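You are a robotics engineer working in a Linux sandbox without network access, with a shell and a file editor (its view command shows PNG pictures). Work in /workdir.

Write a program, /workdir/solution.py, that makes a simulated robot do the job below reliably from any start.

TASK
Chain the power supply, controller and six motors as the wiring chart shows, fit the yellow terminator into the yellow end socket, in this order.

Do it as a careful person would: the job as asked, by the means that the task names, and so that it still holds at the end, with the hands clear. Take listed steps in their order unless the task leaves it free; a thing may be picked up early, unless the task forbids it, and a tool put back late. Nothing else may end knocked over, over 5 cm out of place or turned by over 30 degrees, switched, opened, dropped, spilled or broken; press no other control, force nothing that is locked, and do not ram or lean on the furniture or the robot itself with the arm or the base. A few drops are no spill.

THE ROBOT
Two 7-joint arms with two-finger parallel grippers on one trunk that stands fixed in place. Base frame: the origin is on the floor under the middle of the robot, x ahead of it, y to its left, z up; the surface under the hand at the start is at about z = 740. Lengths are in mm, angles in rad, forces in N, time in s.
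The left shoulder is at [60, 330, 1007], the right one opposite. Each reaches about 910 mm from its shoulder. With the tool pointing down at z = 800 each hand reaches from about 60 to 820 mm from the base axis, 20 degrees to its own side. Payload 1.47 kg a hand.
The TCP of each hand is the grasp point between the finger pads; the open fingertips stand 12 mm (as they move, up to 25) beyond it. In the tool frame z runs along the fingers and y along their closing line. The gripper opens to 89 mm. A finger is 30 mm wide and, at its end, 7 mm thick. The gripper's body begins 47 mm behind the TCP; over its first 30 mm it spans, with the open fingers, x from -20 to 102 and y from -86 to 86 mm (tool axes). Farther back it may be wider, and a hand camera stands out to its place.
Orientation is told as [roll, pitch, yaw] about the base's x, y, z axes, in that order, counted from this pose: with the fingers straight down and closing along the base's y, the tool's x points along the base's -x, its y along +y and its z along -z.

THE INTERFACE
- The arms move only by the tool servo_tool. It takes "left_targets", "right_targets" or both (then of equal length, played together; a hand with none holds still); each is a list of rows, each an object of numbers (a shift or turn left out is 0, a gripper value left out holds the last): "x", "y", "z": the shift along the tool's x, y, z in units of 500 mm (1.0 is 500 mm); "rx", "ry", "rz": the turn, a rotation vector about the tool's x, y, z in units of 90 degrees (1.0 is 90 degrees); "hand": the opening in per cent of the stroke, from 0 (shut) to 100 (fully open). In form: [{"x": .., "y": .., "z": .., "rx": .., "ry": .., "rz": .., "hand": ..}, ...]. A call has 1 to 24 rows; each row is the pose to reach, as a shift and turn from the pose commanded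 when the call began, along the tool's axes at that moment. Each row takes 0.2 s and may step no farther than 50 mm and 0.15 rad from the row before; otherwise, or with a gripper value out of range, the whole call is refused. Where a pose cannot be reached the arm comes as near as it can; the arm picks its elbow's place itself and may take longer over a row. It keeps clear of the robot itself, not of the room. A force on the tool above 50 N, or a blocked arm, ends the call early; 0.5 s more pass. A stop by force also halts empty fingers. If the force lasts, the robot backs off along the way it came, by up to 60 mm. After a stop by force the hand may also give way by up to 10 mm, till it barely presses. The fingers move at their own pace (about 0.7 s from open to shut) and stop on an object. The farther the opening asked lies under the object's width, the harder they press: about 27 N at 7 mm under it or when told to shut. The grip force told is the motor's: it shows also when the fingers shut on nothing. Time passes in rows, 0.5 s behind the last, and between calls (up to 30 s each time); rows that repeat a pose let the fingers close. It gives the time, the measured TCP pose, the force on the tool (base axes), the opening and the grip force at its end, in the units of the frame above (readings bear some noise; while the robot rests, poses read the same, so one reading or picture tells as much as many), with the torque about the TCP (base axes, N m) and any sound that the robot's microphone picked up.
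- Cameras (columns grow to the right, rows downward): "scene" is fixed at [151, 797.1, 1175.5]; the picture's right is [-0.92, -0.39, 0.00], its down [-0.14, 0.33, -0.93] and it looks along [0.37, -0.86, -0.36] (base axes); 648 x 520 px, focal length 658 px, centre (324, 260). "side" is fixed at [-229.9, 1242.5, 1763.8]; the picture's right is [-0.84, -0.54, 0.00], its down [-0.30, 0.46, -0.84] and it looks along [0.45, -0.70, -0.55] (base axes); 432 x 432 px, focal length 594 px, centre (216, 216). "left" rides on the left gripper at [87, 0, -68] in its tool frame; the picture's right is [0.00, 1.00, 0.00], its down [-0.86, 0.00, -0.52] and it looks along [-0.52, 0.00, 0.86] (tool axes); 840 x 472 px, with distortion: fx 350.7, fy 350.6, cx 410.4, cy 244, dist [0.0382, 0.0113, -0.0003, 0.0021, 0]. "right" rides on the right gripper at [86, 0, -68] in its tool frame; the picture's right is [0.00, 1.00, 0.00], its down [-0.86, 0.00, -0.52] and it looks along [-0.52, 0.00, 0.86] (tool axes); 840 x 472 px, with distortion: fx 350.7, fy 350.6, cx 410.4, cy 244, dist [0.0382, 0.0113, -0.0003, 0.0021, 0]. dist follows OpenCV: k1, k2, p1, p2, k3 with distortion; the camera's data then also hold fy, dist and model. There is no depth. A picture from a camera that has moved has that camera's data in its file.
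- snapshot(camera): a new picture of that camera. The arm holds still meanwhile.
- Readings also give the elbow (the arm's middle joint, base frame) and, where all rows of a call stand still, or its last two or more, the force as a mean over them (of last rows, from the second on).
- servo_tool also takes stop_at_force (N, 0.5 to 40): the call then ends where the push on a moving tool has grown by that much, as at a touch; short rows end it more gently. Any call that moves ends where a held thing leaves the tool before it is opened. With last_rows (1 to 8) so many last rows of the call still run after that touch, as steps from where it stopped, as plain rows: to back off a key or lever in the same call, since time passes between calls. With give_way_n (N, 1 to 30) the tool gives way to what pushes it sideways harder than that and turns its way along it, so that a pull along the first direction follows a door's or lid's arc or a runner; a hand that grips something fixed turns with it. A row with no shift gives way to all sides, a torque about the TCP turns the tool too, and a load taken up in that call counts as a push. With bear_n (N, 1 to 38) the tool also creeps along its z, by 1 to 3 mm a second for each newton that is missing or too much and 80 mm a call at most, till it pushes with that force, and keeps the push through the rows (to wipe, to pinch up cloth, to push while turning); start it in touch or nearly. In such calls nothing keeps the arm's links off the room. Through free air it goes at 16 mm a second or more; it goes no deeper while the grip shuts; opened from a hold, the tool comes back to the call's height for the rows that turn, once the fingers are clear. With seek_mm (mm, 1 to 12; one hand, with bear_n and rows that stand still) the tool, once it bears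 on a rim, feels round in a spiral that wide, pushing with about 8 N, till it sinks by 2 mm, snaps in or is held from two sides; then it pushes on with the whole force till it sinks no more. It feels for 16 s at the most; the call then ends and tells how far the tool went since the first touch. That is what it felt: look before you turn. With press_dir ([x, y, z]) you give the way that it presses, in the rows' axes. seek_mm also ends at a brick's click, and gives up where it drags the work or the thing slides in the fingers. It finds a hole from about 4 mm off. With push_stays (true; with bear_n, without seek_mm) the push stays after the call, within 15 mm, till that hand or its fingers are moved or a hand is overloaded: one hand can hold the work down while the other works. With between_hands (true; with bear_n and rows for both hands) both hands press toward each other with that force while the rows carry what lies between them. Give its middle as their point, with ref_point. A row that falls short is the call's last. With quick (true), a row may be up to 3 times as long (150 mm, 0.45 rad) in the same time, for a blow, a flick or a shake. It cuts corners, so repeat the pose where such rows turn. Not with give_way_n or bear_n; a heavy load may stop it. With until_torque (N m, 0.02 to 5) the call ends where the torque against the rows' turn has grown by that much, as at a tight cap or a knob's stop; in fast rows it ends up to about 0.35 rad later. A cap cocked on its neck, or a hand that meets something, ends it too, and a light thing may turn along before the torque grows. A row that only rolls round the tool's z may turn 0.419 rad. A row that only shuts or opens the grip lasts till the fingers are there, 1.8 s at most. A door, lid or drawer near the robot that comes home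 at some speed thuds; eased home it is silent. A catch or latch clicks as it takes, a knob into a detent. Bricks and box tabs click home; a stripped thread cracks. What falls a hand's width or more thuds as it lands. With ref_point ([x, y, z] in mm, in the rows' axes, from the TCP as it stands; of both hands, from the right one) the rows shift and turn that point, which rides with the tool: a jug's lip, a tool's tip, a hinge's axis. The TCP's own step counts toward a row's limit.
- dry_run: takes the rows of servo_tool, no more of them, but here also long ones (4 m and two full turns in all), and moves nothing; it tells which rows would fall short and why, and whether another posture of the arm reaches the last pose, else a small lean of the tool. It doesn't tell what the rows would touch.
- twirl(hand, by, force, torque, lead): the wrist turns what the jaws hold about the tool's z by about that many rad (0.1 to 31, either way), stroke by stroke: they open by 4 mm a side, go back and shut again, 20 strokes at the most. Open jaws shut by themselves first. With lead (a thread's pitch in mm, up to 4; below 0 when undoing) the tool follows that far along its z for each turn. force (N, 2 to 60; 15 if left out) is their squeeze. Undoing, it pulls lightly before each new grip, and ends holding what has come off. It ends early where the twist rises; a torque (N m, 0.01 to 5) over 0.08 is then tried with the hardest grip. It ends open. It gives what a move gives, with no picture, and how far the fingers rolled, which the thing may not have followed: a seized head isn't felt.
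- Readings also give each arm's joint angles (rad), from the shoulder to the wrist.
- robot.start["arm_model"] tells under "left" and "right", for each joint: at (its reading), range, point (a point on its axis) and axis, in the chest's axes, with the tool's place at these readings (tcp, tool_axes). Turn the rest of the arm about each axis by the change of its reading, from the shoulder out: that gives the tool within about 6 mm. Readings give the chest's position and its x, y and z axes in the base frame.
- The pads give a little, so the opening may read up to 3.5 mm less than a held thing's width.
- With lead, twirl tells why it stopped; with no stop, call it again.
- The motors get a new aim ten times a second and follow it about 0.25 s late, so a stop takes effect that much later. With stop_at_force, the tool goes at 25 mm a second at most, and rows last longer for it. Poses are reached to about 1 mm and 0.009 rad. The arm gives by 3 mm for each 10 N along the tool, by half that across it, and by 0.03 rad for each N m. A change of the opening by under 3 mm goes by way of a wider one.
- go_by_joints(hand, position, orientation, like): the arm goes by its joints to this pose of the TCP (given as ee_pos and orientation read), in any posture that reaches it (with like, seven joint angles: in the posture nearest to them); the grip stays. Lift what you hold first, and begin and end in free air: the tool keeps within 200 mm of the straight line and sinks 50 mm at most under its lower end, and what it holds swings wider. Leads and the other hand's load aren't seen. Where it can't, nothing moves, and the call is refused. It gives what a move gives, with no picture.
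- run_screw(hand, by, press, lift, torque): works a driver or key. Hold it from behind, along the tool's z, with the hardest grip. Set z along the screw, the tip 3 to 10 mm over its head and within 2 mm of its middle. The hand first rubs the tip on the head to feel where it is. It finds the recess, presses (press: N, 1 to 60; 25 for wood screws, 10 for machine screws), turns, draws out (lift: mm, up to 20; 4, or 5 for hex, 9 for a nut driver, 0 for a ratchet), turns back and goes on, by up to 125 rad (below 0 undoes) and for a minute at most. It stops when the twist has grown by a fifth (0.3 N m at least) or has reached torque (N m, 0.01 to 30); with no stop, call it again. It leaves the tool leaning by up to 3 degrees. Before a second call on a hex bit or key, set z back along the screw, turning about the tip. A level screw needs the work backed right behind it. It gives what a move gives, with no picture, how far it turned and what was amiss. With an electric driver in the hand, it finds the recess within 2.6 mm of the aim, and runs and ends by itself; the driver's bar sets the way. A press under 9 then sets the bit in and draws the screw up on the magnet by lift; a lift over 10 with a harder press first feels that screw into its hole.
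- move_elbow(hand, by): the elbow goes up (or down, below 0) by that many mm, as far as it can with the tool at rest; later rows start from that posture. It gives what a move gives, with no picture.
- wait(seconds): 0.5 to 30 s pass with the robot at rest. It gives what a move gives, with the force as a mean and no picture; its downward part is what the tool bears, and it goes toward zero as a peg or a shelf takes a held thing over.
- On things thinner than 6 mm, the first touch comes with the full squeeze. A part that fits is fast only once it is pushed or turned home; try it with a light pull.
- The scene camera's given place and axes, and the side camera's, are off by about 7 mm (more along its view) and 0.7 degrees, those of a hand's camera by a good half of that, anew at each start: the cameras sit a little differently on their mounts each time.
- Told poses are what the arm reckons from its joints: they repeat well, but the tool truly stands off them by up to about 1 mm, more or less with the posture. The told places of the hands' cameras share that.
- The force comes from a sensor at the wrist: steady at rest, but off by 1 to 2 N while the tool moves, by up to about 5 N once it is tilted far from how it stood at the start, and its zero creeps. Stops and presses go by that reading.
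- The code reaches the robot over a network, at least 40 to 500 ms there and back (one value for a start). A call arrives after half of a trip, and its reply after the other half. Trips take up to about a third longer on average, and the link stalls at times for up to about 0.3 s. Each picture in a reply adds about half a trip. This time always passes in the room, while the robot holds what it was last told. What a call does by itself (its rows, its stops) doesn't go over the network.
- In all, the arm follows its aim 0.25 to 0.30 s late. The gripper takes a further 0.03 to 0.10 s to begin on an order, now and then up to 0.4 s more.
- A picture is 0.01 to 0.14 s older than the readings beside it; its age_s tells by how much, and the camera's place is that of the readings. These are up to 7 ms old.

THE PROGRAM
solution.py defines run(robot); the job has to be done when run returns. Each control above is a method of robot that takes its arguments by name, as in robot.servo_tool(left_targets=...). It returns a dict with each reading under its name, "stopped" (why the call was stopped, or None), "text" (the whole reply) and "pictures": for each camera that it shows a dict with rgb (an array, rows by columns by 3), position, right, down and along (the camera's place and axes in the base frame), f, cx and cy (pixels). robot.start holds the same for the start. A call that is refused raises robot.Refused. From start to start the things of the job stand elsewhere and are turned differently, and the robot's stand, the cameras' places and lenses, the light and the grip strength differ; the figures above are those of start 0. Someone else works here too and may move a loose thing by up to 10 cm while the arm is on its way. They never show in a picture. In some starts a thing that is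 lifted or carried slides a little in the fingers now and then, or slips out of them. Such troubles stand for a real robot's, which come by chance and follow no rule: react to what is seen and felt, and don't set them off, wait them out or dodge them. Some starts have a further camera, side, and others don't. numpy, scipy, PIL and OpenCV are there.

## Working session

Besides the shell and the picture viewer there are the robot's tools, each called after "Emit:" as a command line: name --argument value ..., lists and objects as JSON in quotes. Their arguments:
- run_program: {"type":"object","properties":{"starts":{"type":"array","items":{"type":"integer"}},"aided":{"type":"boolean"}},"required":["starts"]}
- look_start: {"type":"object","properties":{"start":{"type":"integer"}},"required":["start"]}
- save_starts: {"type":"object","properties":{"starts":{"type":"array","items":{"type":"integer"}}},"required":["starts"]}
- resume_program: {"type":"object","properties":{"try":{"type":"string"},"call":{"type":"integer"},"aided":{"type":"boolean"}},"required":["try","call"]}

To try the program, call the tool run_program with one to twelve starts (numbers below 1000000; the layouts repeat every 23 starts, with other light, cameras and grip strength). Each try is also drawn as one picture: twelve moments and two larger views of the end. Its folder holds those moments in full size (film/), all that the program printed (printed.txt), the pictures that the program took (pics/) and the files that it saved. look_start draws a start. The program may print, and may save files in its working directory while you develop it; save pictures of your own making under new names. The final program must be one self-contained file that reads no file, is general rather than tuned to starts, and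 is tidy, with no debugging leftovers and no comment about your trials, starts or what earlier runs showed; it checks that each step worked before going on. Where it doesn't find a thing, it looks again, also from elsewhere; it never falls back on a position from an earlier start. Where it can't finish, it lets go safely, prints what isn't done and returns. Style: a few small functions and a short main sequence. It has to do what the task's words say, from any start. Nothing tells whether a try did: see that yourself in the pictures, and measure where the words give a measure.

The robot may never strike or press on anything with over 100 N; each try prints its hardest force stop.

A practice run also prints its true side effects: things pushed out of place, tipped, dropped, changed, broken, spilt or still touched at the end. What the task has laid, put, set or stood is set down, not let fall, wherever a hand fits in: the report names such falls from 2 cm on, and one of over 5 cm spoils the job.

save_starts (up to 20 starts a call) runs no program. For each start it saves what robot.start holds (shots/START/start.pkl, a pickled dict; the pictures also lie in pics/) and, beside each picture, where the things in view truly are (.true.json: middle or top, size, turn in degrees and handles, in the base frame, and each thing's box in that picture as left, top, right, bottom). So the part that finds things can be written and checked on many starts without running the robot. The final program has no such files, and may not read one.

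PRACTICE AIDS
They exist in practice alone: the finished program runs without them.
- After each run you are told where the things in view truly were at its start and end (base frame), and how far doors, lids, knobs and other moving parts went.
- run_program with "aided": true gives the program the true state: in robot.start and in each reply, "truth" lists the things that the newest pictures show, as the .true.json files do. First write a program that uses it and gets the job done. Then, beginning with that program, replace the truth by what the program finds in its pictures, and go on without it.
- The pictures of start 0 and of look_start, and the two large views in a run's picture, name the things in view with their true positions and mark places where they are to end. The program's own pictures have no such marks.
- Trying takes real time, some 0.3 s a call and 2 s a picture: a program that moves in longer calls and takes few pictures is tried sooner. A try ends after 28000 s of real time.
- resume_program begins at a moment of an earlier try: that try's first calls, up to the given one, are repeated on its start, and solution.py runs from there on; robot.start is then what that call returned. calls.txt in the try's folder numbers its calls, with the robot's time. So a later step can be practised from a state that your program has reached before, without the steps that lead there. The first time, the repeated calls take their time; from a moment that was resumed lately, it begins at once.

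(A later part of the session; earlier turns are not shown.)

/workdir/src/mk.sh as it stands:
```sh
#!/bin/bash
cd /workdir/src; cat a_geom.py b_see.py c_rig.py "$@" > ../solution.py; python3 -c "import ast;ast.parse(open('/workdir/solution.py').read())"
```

```bash
cd /workdir/runs; grep -n -A125 "connect 1 IN" 015_start17/log.txt | sed -n 12,125p | grep -v move_ | sed -E 's/ q [-0-9. ]{24,40}/ /g; s/\| err.*//' | cut -c1-190
```

```text
121-   pic 018r
122-close moved [-1.1 -3.9 -0. ] blue at [ 481.  -270.7  745.9] yaw 79 tilt 90 match 84
123-  #93 t198 servo r (481,-271,788) w28.1 F0 
124-  #94 t199 servo r (481,-271,771) w27.6 F0 
125-  #95 t200 servo r (481,-271,771) w12.0 F0 
126->> hang_lead right #95
127-  #96 t205 servo r (480,-270,1006) w12.0 F1 
128-  #97 t210 servo r (506,-270,1005) w12.0 F0 
129-  #98 t213 servo r (505,-36,1006) w12.0 F0 
130->> take_hanging left blue #98
131-  #99 t218 servo l (454,298,1028) w60.0 F0 
132-  #100 t222 servo l (506,195,975) w60.0 F0 
133-   pic 019r
134-  #102 t225 servo l (434,80,872) w60.0 F1 
135-  #103 t226 servo l (435,25,872) w60.0 F1 
136-   pic 020l
137-hang off [2.5 8.5 8. ] blue at [509.   33.7 803. ] yaw 84 tilt 1 match 95
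138-  #105 t228 servo l (434,81,873) w60.0 F1 
139-  #106 t231 servo l (507,195,975) w60.0 F0 
140-  #107 t235 servo r (540,-3,1003) w12.0 F0 
141-  #108 t238 servo r (576,28,999) w12.0 F0 
142-  #109 t240 servo l (508,195,976) w60.0 F0 
143-   pic 021r
144-  #111 t242 servo l (435,79,872) w60.0 F1 
145-  #112 t244 servo l (434,26,872) w60.0 F1 
146-   pic 022l
147-hang off [-2.9  3.4 -0.6] blue at [503.4  28.  794.4] yaw -4 tilt 2 match 95
148-  #114 t247 servo l (461,28,817) w36.0 F1 
149-  #115 t248 servo l (491,28,817) w36.0 F0 
150-  #116 t250 servo l (491,28,817) w12.0 F0 
151-   pic 023l
152-held left off [ 0.1 -0.1 -0.2] rot [-0.8  0.2  0.1] blue at [503.2  28.1 794.3] yaw -4 tilt 3 match 97
153->> put_down right #117
154-  #118 t252 servo l (495,34,817) w12.0 F1 r (506,-100,906) w12.0 F0 
155-  #119 t254 servo l (495,33,818) w12.0 F0 r (506,-101,791) w12.0 F0 
156-  #120 t255 servo r (505,-101,777) w12.0 F1 
157-  #121 t256 servo r (505,-102,777) w36.0 F0 
158-  #122 t258 servo r (506,-101,817) w36.0 F0 
159-  #123 t260 servo r (507,-145,985) w36.0 F1 
160->> hang_lead left #123
161-  #124 t263 servo l (494,34,942) w12.0 F1 
162-  #125 t264 servo l (496,70,943) w12.0 F0 
163->> take_hanging right blue #125
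164-  #126 t268 servo r (506,-145,982) w60.0 F0 
165-  #127 t273 servo r (506,-145,977) w60.0 F0 
166-  #128 t277 servo r (506,-145,975) w60.0 F0 
167-   pic 024l
168-  #130 t280 servo r (506,-46,872) w60.0 F2 
169-   pic 025r
170-hang off [-2.7 -3.6  0.1] blue at [500.4  24.3 794.1] yaw 29 tilt 26 match 89
171-  #132 t284 servo r (506,-145,975) w60.0 F0 
172-  #133 t286 servo l (524,72,942) w12.0 F1 
173-  #134 t288 servo r (506,-145,975) w60.0 F0 
174-   pic 026l
175-  #136 t290 servo r (506,-47,872) w60.0 F2 
176-   pic 027r
177-hang off [-1.3 -2.8  1.2] blue at [504.6  28.3 794.1] yaw -3 tilt 38 match 85
178-  #138 t294 servo r (503,-1,825) w36.0 F2 ['(row 9: the arm would meet the other arm; short by 4.0 mm and 0.035 rad)']
179-  #139 t295 servo r (503,-0,825) w36.0 F3 ['(row 2: the arm would meet the other arm; short by 11.0 mm and 0.017 rad)']
180-SETBACK a move fell short
181->> withdraw #139
182-  #140 t296 servo r (503,-0,825) w36.0 F3 
183-  #141 t298 servo r (496,-7,865) w36.0 F19 
184-  #142 t299 servo r (497,-57,942) w36.0 F0 
185-  #143 t301 servo r (498,-132,999) w36.0 F1 
186-  #144 t304 go_by r (400,-400,1080) w36.0 F1 
187:>> connect 1 IN #144
188->> hang_lead left #144
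189-  #145 t306 servo l (523,72,943) w12.0 F0 
190-  #146 t309 servo l (495,70,942) w12.0 F0 
191->> take_hanging right blue #146
192-  #147 t313 servo r (506,-144,975) w60.0 F0 
193-   pic 028l
194-  #149 t316 servo r (506,-48,873) w60.0 F2 
195-   pic 029r
196-hang off [-3.2 -0.4 -1.7] blue at [500.   27.3 792.3] yaw 29 tilt 25 match 90
197-  #151 t320 servo r (506,-145,975) w60.0 F0 
198-  #152 t323 servo l (521,69,943) w12.0 F0 
199-  #153 t324 servo r (506,-145,975) w60.0 F0 
200-   pic 030l
201-  #155 t326 servo r (505,-47,872) w60.0 F2 
202-   pic 031r
203-hang off [-1.5 -1.4  0.1] blue at [504.2  28.1 793.9] yaw 3 tilt 28 match 84
204-  #157 t330 servo r (503,-2,820) w36.0 F0 
205-  #158 t331 servo r (504,18,818) w36.0 F6 ['(row 4: the arm would meet the other arm; short by 4.0 mm and 0.0 rad)']
206-  #159 t332 servo r (503,19,818) w0.0 F5 
207-  #160 t335 servo r (503,18,818) w30.0 F2 
208-SETBACK the right fingers shut to 0.0 mm, which is not a plug
209->> withdraw #160
210-  #161 t336 servo r (503,18,818) w30.0 F2 
211-  #162 t338 servo r (496,7,859) w30.0 F19 
212-  #163 t339 servo r (502,-46,935) w30.0 F1 
213-  #164 t341 servo r (499,-121,1000) w30.0 F0 
214-  #165 t344 go_by r (400,-400,1080) w30.0 F0 
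215:>> connect 1 IN #165
216->> hang_lead left #165
217-  #166 t346 servo l (521,68,942) w12.0 F0 
218-  #167 t348 servo l (495,70,943) w12.0 F1 
219->> take_hanging right blue #167
220-  #168 t353 servo r (506,-144,976) w60.0 F0 
221-   pic 032l
222-  #170 t356 servo r (506,-47,872) w60.0 F2 
223-   pic 033r
224-hang off [-3.2  3.2 -2. ] blue at [500.2  30.9 792.2] yaw 30 tilt 24 match 87
225-  #172 t360 servo r (506,-146,975) w60.0 F0 
226-  #173 t362 servo l (521,66,945) w12.0 F1 
227-  #174 t364 servo r (506,-145,975) w60.0 F0 
228-   pic 034l
229-  #176 t366 servo r (505,-48,872) w60.0 F2 
230-   pic 035r
231-hang off [-1.2 -1.2  0.6] blue at [504.7  28.3 794.5] yaw 2 tilt 27 match 85
232-  #178 t370 servo r (504,-3,821) w36.0 F1 
233-  #179 t371 servo r (506,14,818) w36.0 F12 ['(row 4: the arm would meet the other arm; short by 4.0 mm and 0.0 rad)']
234-  #180 t372 servo r (505,14,819) w0.0 F11 
```

```bash
cd /workdir; ls; cat mk.sh; cat src/a_geom.py src/c_rig.py
```

```text
dev
pics
runs
shots
solution.py
src
start0
v
"""Wire the motor bus: seven leads in chain order, then the terminator."""
from collections import namedtuple
from contextlib import suppress

import cv2
import numpy as np
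from scipy.optimize import least_squares
from scipy.spatial.transform import Rotation

LEFT, RIGHT = "left", "right"
OTHER = {LEFT: RIGHT, RIGHT: LEFT}
SIDE = {LEFT: 1, RIGHT: -1}
X, Y, Z = np.eye(3)
DOWN = np.diag([-1.0, 1.0, -1.0])
STROKE = 88.8
SHOULDER = {hand: np.array([60.0, 330.0 * side]) for hand, side in SIDE.items()}
WRIST = (0.0, 0.0, -247.0)
EASY_POSTURE = [0.0, -0.4, 0.0, 2.1, 0.0, 1.4, 0.0]

# Board frame: origin in the supply's socket, x away from the robot, y to its left, z up.
TABLE, MODULE_TOP = 740.0, 785.0
SOCKETS = {
    "24V OUT": (0, 0), "CTRL IN": (-90, 0), "CTRL OUT": (-90, -34),
    "1 IN": (-90, -90), "1 OUT": (-90, -124), "2 IN": (0, -90), "2 OUT": (0, -124),
    "3 IN": (0, -180), "3 OUT": (0, -214), "4 IN": (-90, -180), "4 OUT": (-90, -214),
    "5 IN": (-90, -270), "5 OUT": (-90, -304), "6 IN": (0, -270), "6 OUT": (0, -304),
}
MARKED = {"24V OUT": "red", "CTRL IN": "red", "6 OUT": "yellow"}
# The chart's links: the lead's colour, the socket that the right hand plugs, the one that the left hand plugs
# after it, and where the left hand waits meanwhile (from the first socket).
Link = namedtuple("Link", "colour first second waiting")
CHAIN = [
    Link("red", "24V OUT", "CTRL IN", (-140, -10)), Link("blue", "1 IN", "CTRL OUT", (-85, 85)),
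    Link("blue", "2 IN", "1 OUT", (-140, -44)), Link("blue", "2 OUT", "3 IN", (-135, -50)),
    Link("blue", "3 OUT", "4 IN", (-140, 24)), Link("blue", "5 IN", "4 OUT", (-85, 85)),
    Link("blue", "6 IN", "5 OUT", (-140, -10)),
]

# Plug frame: origin on the body's front face, z toward the tip, y across its width.
THICK, WIDE = 12.0, 16.0
LONG = {"red": 22.0, "blue": 20.0, "yellow": 22.0}
PAD_HALF, PAD_END = 15.0, 25.0
LEAN = 35.0
HEADING = {LEFT: 180.0, RIGHT: 270.0}


class Setback(Exception):
    """A step did not work out."""


class OutOfReach(Setback):
    """An arm could not go where it was asked to."""


# ---------------------------------------------------------------- geometry

def pose(position, axes=np.eye(3)):
    matrix = np.eye(4)
    matrix[:3, :3], matrix[:3, 3] = axes, position
    return matrix


def turn(axis, degrees):
    return Rotation.from_rotvec(np.radians(degrees) * axis).as_matrix()


def nudge(six):
    """The pose given by a shift (mm) and a rotation vector (rad)."""
    return pose(six[:3], Rotation.from_rotvec(six[3:]).as_matrix())


def carry(frame, points):
    return np.asarray(points, float) @ frame[:3, :3].T + frame[:3, 3]


def shifted(frame, shift):
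    return pose(frame[:3, 3] + shift, frame[:3, :3])


def facing(heading, lean=0.0):
    """Tool axes with the camera's side toward `heading` and the hand leaning to that side."""
    return turn(Z, heading - 180) @ DOWN @ turn(Y, -lean)


def heading_of(frame):
    return np.degrees(np.arctan2(frame[1, 1], frame[0, 1])) + 90


def wrapped(angle, middle=0.0, period=360.0):
    return (angle - middle + period / 2) % period - period / 2 + middle


def angle_of(frame):
    return np.degrees(Rotation.from_matrix(frame[:3, :3]).magnitude())


def outward(hand, point):
    """The heading from that hand's shoulder to a point."""
    return np.degrees(np.arctan2(*(point[:2] - SHOULDER[hand])[::-1]))


# ---------------------------------------------------------------- moving

class Rig:
    """The robot, with what it holds and what it has learnt of the board."""

    def __init__(self, robot):
        self.robot, self.reading = robot, robot.start
        self.mount = {hand: np.eye(4) for hand in SIDE}
        self.board = None
        self.holds = {}
        self.plugged = set()
        self.sounds = ""
        self.awkward = []

    def call(self, control, **arguments):
        try:
            self.reading = getattr(self.robot, control)(**arguments)
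        except self.robot.Refused as refusal:
            raise OutOfReach(f"{control} was refused: {refusal}")
        self.sounds += " ".join(line for line in self.reading["text"].splitlines() if line.startswith("heard"))
        lost = [hand for hand in self.holds if self.opening(hand) < THICK - 3]
        for hand in lost:
            del self.holds[hand]
        if lost:
            raise Setback(f"the plug slipped out of the {lost[0]} hand")

    def at(self, hand):
        axes = Rotation.from_euler("xyz", self.reading[hand + "_orientation"]).as_matrix() @ DOWN
        return pose(self.reading[hand + "_ee_pos"], axes)

    def over_board(self, hand):
        """The tool's position in the board frame."""
        return carry(np.linalg.inv(self.board), self.at(hand)[:3, 3])

    def opening(self, hand):
        return self.reading[hand + "_opening"]

    def look(self, hand):
        return View(self.robot.snapshot(camera=hand)["pictures"][hand], self.mount[hand])

    def on_board(self, x, y, z, heading=0.0, lean=0.0):
        return self.board @ pose((x, y, z), facing(heading, lean))

    def path(self, hand, goal):
        """The straight way to a pose as a function of 0..1; the wrist rolls the way that its joint allows."""
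        start, (*_, twist, bend, wrist) = self.at(hand), self.reading[hand + "_joint angles"]
        now = wrapped(heading_of(start), outward(hand, start[:3, 3]) + SIDE[hand] * np.degrees(wrist + twist * np.cos(bend)))
        roll = wrapped(heading_of(goal), -40 * SIDE[hand]) - now
        rest = Rotation.from_matrix(start[:3, :3].T @ turn(Z, -roll) @ goal[:3, :3]).as_rotvec()
        return lambda part: pose(start[:3, 3] + part * (goal[:3, 3] - start[:3, 3]),
                                 turn(Z, part * roll) @ start[:3, :3] @ Rotation.from_rotvec(part * rest).as_matrix())

    def play(self, poses, opening=None, **options):
        """Run one row for each of the poses {hand: [pose]}."""
        grip = {} if opening is None else {"hand": min(100.0, 100 * opening / STROKE)}
        for hand, way in poses.items():
            steps = [np.linalg.inv(self.at(hand)) @ goal for goal in way]
            rows = [(*step[:3, 3] / 500, *Rotation.from_matrix(step[:3, :3]).as_rotvec(degrees=True) / 90) for step in steps]
            options[hand + "_targets"] = [dict(zip(("x", "y", "z", "rx", "ry", "rz"), map(float, row)), **grip) for row in rows]
        self.call("servo_tool", **options)

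    def move(self, goals, speed=1.0, **options):
        """Bring the hands to their goals {hand: pose} together, starting and ending softly."""
        paths = {hand: self.path(hand, goal) for hand, goal in goals.items()}
        tenths = [np.linalg.inv(path(0)) @ path(0.1) for path in paths.values()]
        rows = 2 + 16 / speed * max(max(np.linalg.norm(step[:3, 3]) / 48, angle_of(step) / 8.2) for step in tenths)
        calls = int(np.ceil(rows / 24))
        eased = 0.5 - 0.5 * np.cos(np.linspace(0, np.pi, int(np.ceil(rows / calls)) + 1)[1:])
        for done in range(calls):
            self.play({hand: [path((done + part) / calls) for part in eased] for hand, path in paths.items()}, **options)
            stopped = self.reading["stopped"]
            misses = [np.linalg.inv(path((done + 1) / calls)) @ self.at(hand) for hand, path in paths.items()]
            for hand in goals:
                self.raise_elbow(hand)
            if stopped:
                raise Setback(f"a move was cut short: {stopped}")
            if any(np.linalg.norm(miss[:3, 3]) > 15 or angle_of(miss) > 8 for miss in misses):
                raise OutOfReach("a move fell short")

    def raise_elbow(self, hand):
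        """Swing the elbow back on top when it has drifted sideways."""
        x, y = carry(self.at(hand), WRIST)[:2] - SHOULDER[hand]
        if abs((self.reading[hand + "_elbow"][:2] - SHOULDER[hand]) @ (-y, x)) > 70 * np.hypot(x, y):
            self.call("move_elbow", hand=hand, by=200)

    def swing_to(self, hand, goal):
        """Go by the joints to a pose in free air, ending in an easy posture."""
        self.call("go_by_joints", hand=hand, position=goal[:3, 3].tolist(), like=EASY_POSTURE,
                  orientation=Rotation.from_matrix(goal[:3, :3] @ DOWN).as_euler("xyz").tolist())

    def grip(self, hand, opening):
        self.holds.pop(hand, None)
        self.play({hand: [self.at(hand)]}, opening)
        return self.opening(hand)

cat: mk.sh: No such file or directory
```

```bash
cd /workdir; cat src/d_job.py; cat src/dbg.py
```

```text
# ---------------------------------------------------------------- places and grips

def aside(hand):
    return pose((400, 400 * SIDE[hand], 1080), facing(0))


def site(rig):
    """The board point over the free table in front of the board where plugs change hands."""
    return np.array([-180, carry(np.linalg.inv(rig.board), (rig.board[0, 3] - 180, 25, 0))[1], 0])


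def good_hold(hand):
    """A plug's pose in the tool: the right hand takes it across its width, the left across its thickness."""
    tilt = turn(Y, LEAN)
    return pose((PAD_HALF, 0, PAD_END) + tilt @ (-10, 0, 3.5), tilt @ turn(Z, 90 if hand == LEFT else 0))


def holds_well(rig, hand):
    if hand not in rig.holds:
        return False
    off = np.linalg.inv(good_hold(hand)) @ rig.holds[hand]
    return angle_of(off) < 12 and -2.5 < off[2, 3] < 7


def upright(rig, hand, x, y, z):
    """A plug pointing down at that board point, turned as the sockets are and as that hand holds it."""
    return rig.on_board(x, y, z, HEADING[hand], LEAN) @ pose((0, 0, 0), good_hold(hand)[:3, :3])


def bringing(rig, hand, x, y, z):
    """The tool's pose that has the held plug upright at that board point."""
    return upright(rig, hand, x, y, z) @ np.linalg.inv(rig.holds[hand])


def behind(rig, hand):
    """The level direction in which that hand leans."""
    return rig.board[:3, :3] @ turn(Z, HEADING[hand]) @ X


def top_grasp(hand, plug, colour):
    """The tool round a lying plug, with its fingertips clear of cables; near the shoulder it leans outward."""
    middle = middle_of(plug, colour)
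    lean = np.clip((290 - np.linalg.norm(middle[:2] - SHOULDER[hand])) / 4, 0, 25)
    axes = facing(wrapped(heading_of(plug), outward(hand, middle), 180), lean)
    return pose(middle, axes) @ pose((0, 0, 0.5 - PAD_END - lean / 8))


def awkwardness(rig, hand, view, plug, colour):
    """How much is in the way of the fingers and the hand at a lying plug."""
    middle = middle_of(plug, colour)
    x, y, _ = carry(np.linalg.inv(rig.board), middle)
    if x > 190 or x > 90 and abs(y + 152) < 215:
        return np.inf
    beside = grid(np.arange(-17.0, 18), np.r_[-23:-11, 12:24])[..., ::-1] - LONG[colour] / 2 * Z
    clutter = sum(view.sample(view.tint(other), carry(plug, beside)).mean() for other in LONG)
    to_modules = np.hypot(max(abs(x + 31) - 83, 0), max(abs(y + 152) - 169, 0))
    to_loops = min((np.hypot(max(abs(x + 45 - sx) - 90, 0), y - sy) for sx, sy in map(SOCKETS.get, rig.plugged)), default=200)
    to_shoulder = np.linalg.norm(middle[:2] - SHOULDER[hand])
    failures = sum(np.linalg.norm(middle - spot) < 15 for spot in rig.awkward)
    return (10 * clutter + max(35 - to_modules, 0) / 5 + max(110 - to_loops, 0) / 20 + max(x + 60, 0) / 150
            + max(250 - to_shoulder, to_shoulder - 680, 0) / 40 + 2 * failures)


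def hanging_pose(rig, hand):
    """The tool's pose at which the other plug of the held lead should hang at the site."""
    (x, y, z), tip = site(rig), rig.holds[hand][:3, 2]
    if tip[2] < 0.55:
        return rig.on_board(x, y + 60 * SIDE[hand], z + 221, 90 * SIDE[hand] * np.sign(tip[0]))
    if hand == LEFT:
        return bringing(rig, LEFT, x, y + 45, z + 125)
    return rig.on_board(x, y - 50, z + 180, HEADING[RIGHT])


# ---------------------------------------------------------------- the steps

def park(rig, hand):
    """Take an empty hand out from between things and off to its side."""
    here = rig.at(hand)
    if np.linalg.norm(here[:3, 3] - aside(hand)[:3, 3]) < 10:
        return
    if here[2, 3] < 950:
        backed = here @ pose(-55 * Z)
        apart = np.linalg.norm(rig.at(OTHER[hand])[:3, 3] - here[:3, 3])
        aslant = shifted(backed, 50 * Z + 60 * SIDE[hand] * Y * (apart < 300))
        risen = pose((backed[0, 3], backed[1, 3] + 130 * SIDE[hand], 1000), facing(heading_of(here)))
        for goal, speed in ((backed, 0.5), (aslant, 1), (risen, 1)):
            with suppress(OutOfReach):
                rig.move({hand: goal}, speed)
    try:
        rig.swing_to(hand, aside(hand))
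    except OutOfReach:
        rig.move({hand: aside(hand)})


def survey(rig):
    """Find the board, then learn its exact place and the cameras' mounts from several views."""
    rig.move({hand: shifted(rig.at(hand), (1080 - rig.at(hand)[2, 3]) * Z) for hand in SIDE})
    rig.move({hand: aside(hand) for hand in SIDE})
    for x, y in ((520, 0), (620, 0), (400, 0), (500, 200), (500, -150)):
        rig.move({LEFT: pose((x, y, 1100), facing(0, -15))})
        rig.board = spot_board(rig.look(LEFT))
        if rig.board is not None:
            break
    else:
        raise Setback("the board was not found")
    views = []
    for hand, stops in ((LEFT, ((-60, -40, 0), (-90, -200, 270), (-90, -150, 200))),
                        (RIGHT, ((-45, -200, 90), (-45, -260, 0), (-45, -110, 270)))):
        for x, y, heading in stops:
            rig.move({hand: rig.on_board(x, y, 125, heading)})
            views.append((hand, rig.look(hand)))
        rig.move({hand: aside(hand)})
    rig.board, rig.mount = calibrate(views, rig.board)


def choose_plug(rig, colour):
    """Look over the table until a handy plug of that colour shows; gives the hand for it and the plug."""
    stops = [(RIGHT, -90, -474), (LEFT, -90, 170), (RIGHT, -170, -152), (RIGHT, 60, -474), (LEFT, 60, 170),
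             (RIGHT, -60, -620), (LEFT, -60, 320), (RIGHT, 40, -152)]
    choices = [(np.inf, None, None)]
    for hand, x, y in stops[colour == "red":]:
        if hand == LEFT and colour == "yellow":
            continue
        rig.move({hand: rig.on_board(x, y, 290, 0, -15), OTHER[hand]: aside(OTHER[hand])}, opening=STROKE)
        view = rig.look(hand)
        plugs = lying_plugs(view, colour, carry(rig.board, (x + 20, y, 0)), 170)
        choices += [(awkwardness(rig, hand, view, plug, colour), hand, plug) for plug in plugs]
        if any(choice[0] < 1.5 for choice in choices):
            break
    _, hand, plug = min(choices, key=lambda choice: choice[0])
    if plug is None:
        raise Setback(f"no {colour} plug was found")
    return hand, plug


def look_closely(rig, hand, colour, plug):
    """Measure a lying plug again from just above it."""
    rig.move({hand: top_grasp(hand, plug, colour) @ pose((-20, 0, -65))}, opening=50)
    found = lying_plugs(rig.look(hand), colour, middle_of(plug, colour), 25)
    if not found:
        raise Setback(f"the {colour} plug is no longer where it lay")
    return min(found, key=lambda other: np.linalg.norm(middle_of(other, colour) - middle_of(plug, colour)))


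def close_on(rig, hand, plug, widths):
    """Shut the fingers on a plug and note how it sits between them."""
    hold = np.linalg.inv(rig.at(hand)) @ plug
    width = rig.grip(hand, 0)
    if min(abs(width - wanted) for wanted in widths) > 1.8:
        rig.grip(hand, 30)
        raise Setback(f"the {hand} fingers shut to {width} mm, which is not a plug")
    across = np.abs(hold[1, :2]).argmax()
    squared = Rotation.align_vectors([Y * np.sign(hold[1, across])], [hold[:3, across]])[0].as_matrix()
    rig.holds[hand] = pose(hold[:3, 3] * (1, 0, 1), squared @ hold[:3, :3])


def pick_up(rig, colour):
    """Take a lying plug from above."""
    hand, plug = choose_plug(rig, colour)
    rig.awkward.append(middle_of(plug, colour))
    rig.move({hand: shifted(top_grasp(hand, plug, colour), 200 * Z), OTHER[hand]: aside(OTHER[hand])})
    plug = look_closely(rig, hand, colour, plug)
    rig.move({hand: shifted(top_grasp(hand, plug, colour), 18 * Z)}, opening=28)
    rig.move({hand: top_grasp(hand, plug, colour)}, stop_at_force=8)
    close_on(rig, hand, plug, (WIDE, THICK))


def hang_lead(rig, hand):
    """Carry a lead by the held plug to where its other plug hangs over the table at the site."""
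    goal, here = hanging_pose(rig, hand), rig.at(hand)
    x, y, _ = rig.over_board(hand)
    high = goal[2, 3] + 130 * (x > -150 and abs(y + 152) < 180)
    rig.move({hand: shifted(here, (high - here[2, 3]) * Z)}, speed=0.5)
    if np.linalg.norm(here[:2, 3] - goal[:2, 3]) > 120:
        rig.move({hand: pose((goal[0, 3], here[1, 3], high), goal[:3, :3])})
    rig.move({hand: goal}, speed=0.7)


def check_hold(rig, hand, colour):
    """See how the plug sits in the fingers now."""
    spread = (0.3, 2, 4, 0.04, 0.01, 0.01) if hand == LEFT else (2, 0.3, 4, 0.01, 0.06, 0.01)
    fit = fit_plug([rig.look(hand)], colour, rig.at(hand) @ rig.holds[hand], spread)
    if fit.match > 0.6:
        rig.holds[hand] = np.linalg.inv(rig.at(hand)) @ fit.plug


def find_hanging(rig, hand, colour):
    """Come near the plug that hangs from the other hand; that hand turns the lead until the plug is handy."""
    wanted, holder = upright(rig, hand, *site(rig)), OTHER[hand]
    watch = shifted(wanted @ np.linalg.inv(good_hold(hand)), 60 * behind(rig, hand) + 55 * Z)
    way_in = [rig.on_board(*(site(rig) + (0, 170 * SIDE[hand], 190)), HEADING[hand])]
    way_in += [shifted(watch, 55 * Y)] * (hand == LEFT)
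    for _ in range(3):
        rig.move({hand: way_in[0]}, opening=60)
        from_above = rig.look(holder)
        for goal in way_in[1:] + [watch]:
            rig.move({hand: goal})
        plug, match, _ = hanging_plug([rig.look(hand), from_above], colour, wanted)
        if match < 0.6:
            raise Setback("the hanging plug was not seen")
        twist = wrapped(heading_of(wanted) - heading_of(plug), 0, 180)
        if abs(twist) < 15 and np.linalg.norm(plug[:3, 3] - wanted[:3, 3]) < 30:
            return plug if plug[:3, 1] @ wanted[:3, 1] > 0 else plug @ pose((0, 0, 0), turn(Z, 180))
        for goal in way_in[::-1]:
            rig.move({hand: goal})
        turned = [pose(wanted[:3, 3], turn(Z, by)) @ shifted(rig.at(holder), -plug[:3, 3])
                  for by in (twist, twist - 180 * np.sign(twist))]
        crowds = (turned[0][:3, 3] - wanted[:3, 3]) @ behind(rig, hand) > 20
        rig.move({holder: turned[int(crowds)]}, speed=0.7)
    raise Setback("the hanging plug keeps turning away")


def take_hanging(rig, hand, colour):
    """Take the plug that hangs from the other hand, leaning so that its tip stands out of the fingers."""
    plug = find_hanging(rig, hand, colour)
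    grasp = plug @ np.linalg.inv(good_hold(hand))
    rig.move({hand: shifted(grasp, 30 * behind(rig, hand))}, opening=36)
    rig.move({hand: grasp}, speed=0.5)
    close_on(rig, hand, plug, (THICK if hand == LEFT else WIDE,))
    check_hold(rig, hand, colour)


def put_down(rig, hand):
    """Lay this hand's plug on the table while the other hand keeps the lead."""
    (x, y, z), keeper = site(rig), OTHER[hand]
    heading = 90 * round((heading_of(rig.at(hand)) - heading_of(rig.board) + 180) / 90)
    lean = 22 * SIDE[hand] * np.sin(np.radians(heading))
    height = max(z, rig.over_board(keeper)[2] - 35)
    low = rig.on_board(x, y - 18 + 108 * SIDE[hand], TABLE - MODULE_TOP + 37, heading, lean)
    kept = bringing(rig, keeper, x, y - 18 - 27 * SIDE[hand], z)
    rig.move({hand: shifted(low, max(height, 130) * Z), keeper: shifted(kept, (height - z) * Z)})
    rig.move({hand: shifted(low, 14 * Z), keeper: kept})
    rig.play({hand: [low]}, stop_at_force=5)
    rig.grip(hand, 36)
    rig.move({hand: shifted(low, 40 * Z)})
    rig.move({hand: rig.on_board(x, y + 170 * SIDE[hand], 200, heading)})


def take_both_ends(rig, colour):
    """Pass a lead from hand to hand until each holds one of its plugs ready for a socket."""
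    for _ in range(8):
        awry = [hand for hand in rig.holds if not holds_well(rig, hand)]
        if not rig.holds:
            pick_up(rig, colour)
        elif len(rig.holds) == 1:
            holder, = rig.holds
            hang_lead(rig, holder)
            take_hanging(rig, OTHER[holder], colour)
        elif awry:
            put_down(rig, awry[0])
        else:
            return
    raise Setback("the plugs do not sit well in the fingers")


def bring_to_sockets(rig, link):
    """Carry the lead until the right hand's plug is over its socket; the left hand keeps near with the other."""
    (x, y), spot = SOCKETS[link.first], site(rig)
    left, right = rig.over_board(LEFT), rig.over_board(RIGHT)
    stops = [(x, y - 50, 140), (x, y - 15, 35)]
    if left[0] < -150 and abs(left[2] - right[2]) > 60:
        ahead = (75, -35, 70) if left[2] > right[2] else (110, -45, 170)
        rig.move({RIGHT: bringing(rig, RIGHT, *(spot + ahead)), LEFT: bringing(rig, LEFT, *(spot + (0, 10, 70)))})
        stops.insert(0, spot + (100, -30, 160))
    for stop in stops:
        rig.move({RIGHT: bringing(rig, RIGHT, *stop), LEFT: rig.on_board(*(np.array(stop) + (*link.waiting, 20)), 180, 5)})


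def plug_in(rig, hand, colour, socket):
    """Feel the held plug into a socket until it snaps home, then let go."""
    x, y = SOCKETS[socket]
    back = turn(Z, HEADING[hand])[:2, 0]
    for depth in (0, 4, -4):
        check_hold(rig, hand, colour)
        rig.move({hand: bringing(rig, hand, *((x, y) + depth * back), 13)}, speed=0.5)
        rig.sounds = ""
        rig.play({hand: 4 * [rig.at(hand)]}, bear_n=18, seek_mm=5, press_dir=(-rig.at(hand)[2, :3]).tolist())
        if "snap" in rig.sounds:
            break
        rig.move({hand: shifted(rig.at(hand), 25 * Z)}, speed=0.5)
    else:
        raise Setback(f"the plug did not snap into {socket}")
    rig.plugged.add(socket)
    rig.grip(hand, rig.opening(hand) + (7 if hand == LEFT else 10))
    park(rig, hand)


def unplug(rig, socket):
    """Take a seated plug out again with the right hand."""
    plug = upright(rig, RIGHT, *SOCKETS[socket], -1)
    grasp = plug @ np.linalg.inv(good_hold(RIGHT))
    rig.move({RIGHT: grasp @ pose(-170 * Z)}, opening=28)
    rig.move({RIGHT: grasp @ pose(-40 * Z)})
    rig.move({RIGHT: grasp}, stop_at_force=8)
    close_on(rig, RIGHT, plug, (WIDE,))
    rig.plugged.discard(socket)
    rig.move({RIGHT: shifted(rig.at(RIGHT), 30 * Z)}, speed=0.2)


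def connect(rig, link):
    """Join two sockets by a lead."""
    if link.second in rig.plugged:
        return
    if link.first in rig.plugged and LEFT not in rig.holds:
        unplug(rig, link.first)
    if link.first not in rig.plugged:
        take_both_ends(rig, link.colour)
        bring_to_sockets(rig, link)
        plug_in(rig, RIGHT, link.colour, link.first)
    x, y = SOCKETS[link.second]
    rig.move({LEFT: bringing(rig, LEFT, x - 20, y, 35)})
    plug_in(rig, LEFT, link.colour, link.second)


def take_terminator(rig):
    """Lay the terminator beside the board, then take it from behind with a leaning hand."""
    ready = rig.board @ pose((-50, -400, TABLE - MODULE_TOP + THICK / 2), turn(Z, -90) @ turn(Y, -90))
    if RIGHT not in rig.holds:
        pick_up(rig, "yellow")
    place = ready @ np.linalg.inv(rig.holds[RIGHT])
    rig.move({RIGHT: shifted(rig.at(RIGHT), 40 * Z)}, speed=0.5)
    rig.move({RIGHT: shifted(place, 25 * Z)})
    rig.move({RIGHT: shifted(place, 0.5 * Z)}, speed=0.5)
    rig.grip(RIGHT, 40)
    rig.move({RIGHT: shifted(rig.at(RIGHT), 60 * Z)})
    plug = look_closely(rig, RIGHT, "yellow", ready)
    if plug[:3, 2] @ ready[:3, 2] < 0.9:
        raise Setback("the terminator lies the wrong way round")
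    corner = pose(-np.array((-PAD_HALF, 0, PAD_END)) - turn(Y, 26) @ (4.5, 0, 15.5))
    grasp = pose(plug[:3, 3], facing(heading_of(plug) + 180, -64)) @ corner
    rig.move({RIGHT: shifted(grasp, 70 * Z)}, opening=30)
    rig.move({RIGHT: shifted(grasp, 15 * Z)})
    rig.move({RIGHT: grasp}, speed=0.3)
    close_on(rig, RIGHT, plug, (WIDE,))
    rig.move({RIGHT: shifted(rig.at(RIGHT), 40 * Z)}, speed=0.5)


def terminate(rig, socket):
    """Fit the terminator."""
    if socket in rig.plugged:
        return
    if RIGHT not in rig.holds or rig.holds[RIGHT][2, 2] < 0.55:
        take_terminator(rig)
    x, y = SOCKETS[socket]
    rig.move({RIGHT: rig.on_board(x - 50, y - 160, 40, heading_of(rig.at(RIGHT)))})
    rig.move({RIGHT: bringing(rig, RIGHT, x - 20, y - 130, 20)})
    rig.move({RIGHT: bringing(rig, RIGHT, x, y - 15, 25)})
    plug_in(rig, RIGHT, "yellow", socket)


def withdraw(rig):
    """Take the empty hands out of the way."""
    for hand in sorted(SIDE, key=lambda hand: rig.at(hand)[2, 3]):
        if hand not in rig.holds:
            rig.grip(hand, max(rig.opening(hand), 22))
            park(rig, hand)


def attempt(rig, step, *arguments):
    """Do a step, starting over from wherever a setback leaves things; says whether it was done."""
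    for tried in range(6):
        try:
            if tried:
                withdraw(rig)
            step(rig, *arguments)
            return True
        except Setback as setback:
            print(f"Setback in {step.__name__}: {setback}")
    return False


def run(robot):
    rig = Rig(robot)
    steps = [(survey,)] + [(connect, link) for link in CHAIN] + [(terminate, "6 OUT")]
    if not all(attempt(rig, *step) for step in steps):
        print("Not done; still empty:", ", ".join(name for name in SOCKETS if name not in rig.plugged))
    attempt(rig, withdraw)


# ======================= development hooks
import pickle, time
np.set_printoptions(precision=1, suppress=True, linewidth=170)
_log = open('log.txt', 'w')
def log(*a):
    print(*a, file=_log, flush=True)
_N = {'pic': 0, 'call': 0}
def _look(self, hand):
    r = self.robot.snapshot(camera=hand); _N['call'] += 1
    self.truth = r.get('truth'); _N['rig'] = self
    name = '%03d%s' % (_N['pic'], hand[0]); _N['pic'] += 1
    pickle.dump({'pic': r['pictures'][hand], 'mount': self.mount[hand], 'board': self.board, 'truth': self.truth,
                 'at': {h: self.at(h) for h in OTHER}, 'open': {h: self.opening(h) for h in OTHER}}, open(name + '.pkl', 'wb'))
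    v = View(r['pictures'][hand], self.mount[hand]); v.name = name
    log('   pic', name)
    return v
Rig.look = _look
_call = Rig.call
def _call2(self, control, **a):
    _N['call'] += 1
    try: _call(self, control, **a)
    except OutOfReach as e: log('REFUSED', e); _N['call'] -= 1; raise
    finally: _after(self, control, a)
def _after(self, control, a):
    r = self.reading
    hs = [h for h in OTHER if h + '_targets' in a or a.get('hand') == h]
    log('  #%d t%.0f %s' % (_N['call'], r['time_s'], control[:5]), *['%s (%s) w%.1f F%.0f q %s' % (h[0], ','.join('%.0f' % v for v in r[h + '_ee_pos']), r[h + '_opening'], np.linalg.norm(r[h + '_contact_force']), ' '.join('%.1f' % v for v in r[h + '_joint angles'])) for h in hs],
        (r['stopped'] or '')[:70], [l[l.find('(row'):] if 'reach' in l else l for l in r['text'].split('\n') if 'reach' in l or l.startswith('heard')] or '')
Rig.call = _call2
def true_plug(rig, colour, near):
    c = [t for t in (rig.truth or []) if t['name'].startswith(colour) and 'lead' not in t['name']]
    if not c: return None
    return min(c, key=lambda t: np.linalg.norm(np.array(t['centre']) - near))
def cmp(rig, tag, colour, plug, match=None):
    m = carry(plug, (0, 0, -LONG[colour] / 2)); t = true_plug(rig, colour, m)
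    s = '%s %s at %s yaw %.0f tilt %.0f match %s' % (tag, colour, m, wrapped(np.degrees(np.arctan2(plug[1, 1], plug[0, 1])), 0, 180), np.degrees(np.arccos(-plug[2, 2])), None if match is None else round(match * 100))
    if t is not None: s += ' | err %s yaw %s tilt %s' % (m - t['centre'], t.get('yaw'), t.get('tilt'))
    log(s)

def _wrap(name, after):
    f = globals()[name]
    def g(*a, **k):
        if name in _STEPS: log('>>', name, *[x if isinstance(x, str) else x.first for x in a if isinstance(x, (str, Link))], '#%d' % _N['call'])
        try: out = f(*a, **k)
        except Setback as e:
            if name in ('connect', 'terminate', 'survey', 'withdraw'): log('SETBACK', e)
            raise
        if after: after(out, *a)
        return out
    g.__name__ = name; globals()[name] = g
_STEPS = ('connect', 'terminate', 'survey', 'withdraw', 'pick_up', 'hang_lead', 'take_hanging', 'put_down', 'bring_to_sockets', 'plug_in', 'unplug', 'take_terminator')
def _held(out, rig, hand, colour):
    off = np.linalg.inv(good_hold(hand)) @ rig.holds[hand]
    cmp(rig, 'held %s off %s rot %s' % (hand, off[:3, 3], Rotation.from_matrix(off[:3, :3]).as_rotvec(degrees=True)), colour, rig.at(hand) @ rig.holds[hand], _N['match'])
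def _scene(out, rig, *a):
    r = rig.robot.snapshot(camera='scene'); _N['call'] += 1
    cv2.imwrite('scene%d.jpg' % len(rig.plugged), r['pictures']['scene']['rgb'][..., ::-1])
_wrap('fit_plug', lambda out, *a: _N.update(match=out[1]))
_wrap('hanging_plug', lambda out, views, colour, exp: cmp(_N['rig'], 'hang off %s' % (out[0][:3, 3] - exp[:3, 3]), colour, *out[:2]))
_wrap('look_closely', lambda out, rig, hand, colour, plug: cmp(rig, 'close moved %s' % (out[:3, 3] - plug[:3, 3]), colour, out, _N['match']))
_wrap('awkwardness', lambda out, rig, hand, view, plug, colour: log('   awk %.1f' % out, carry(np.linalg.inv(rig.board), middle_of(plug, colour))))
_wrap('check_hold', _held)
_wrap('survey', lambda out, rig: log('board', rig.board[:3, 3], '%.2f' % (heading_of(rig.board) - 180), *[rig.mount[h][:3, 3] for h in SIDE]))
_wrap('connect', _scene); _wrap('terminate', _scene)
for _n in _STEPS[3:]: _wrap(_n, None)
_play = Rig.play
def _play2(self, poses, opening=None, **o):
    h = list(poses)[0]; a = self.at(h); t = self.reading['time_s']
    _play(self, poses, opening, **o)
    if 'seek_mm' in o: log('SEEK', h, self.at(h)[:3, 3] - a[:3, 3] + 13 * Z, '%.0fs' % (self.reading['time_s'] - t), self.sounds)
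Rig.play = _play2
```

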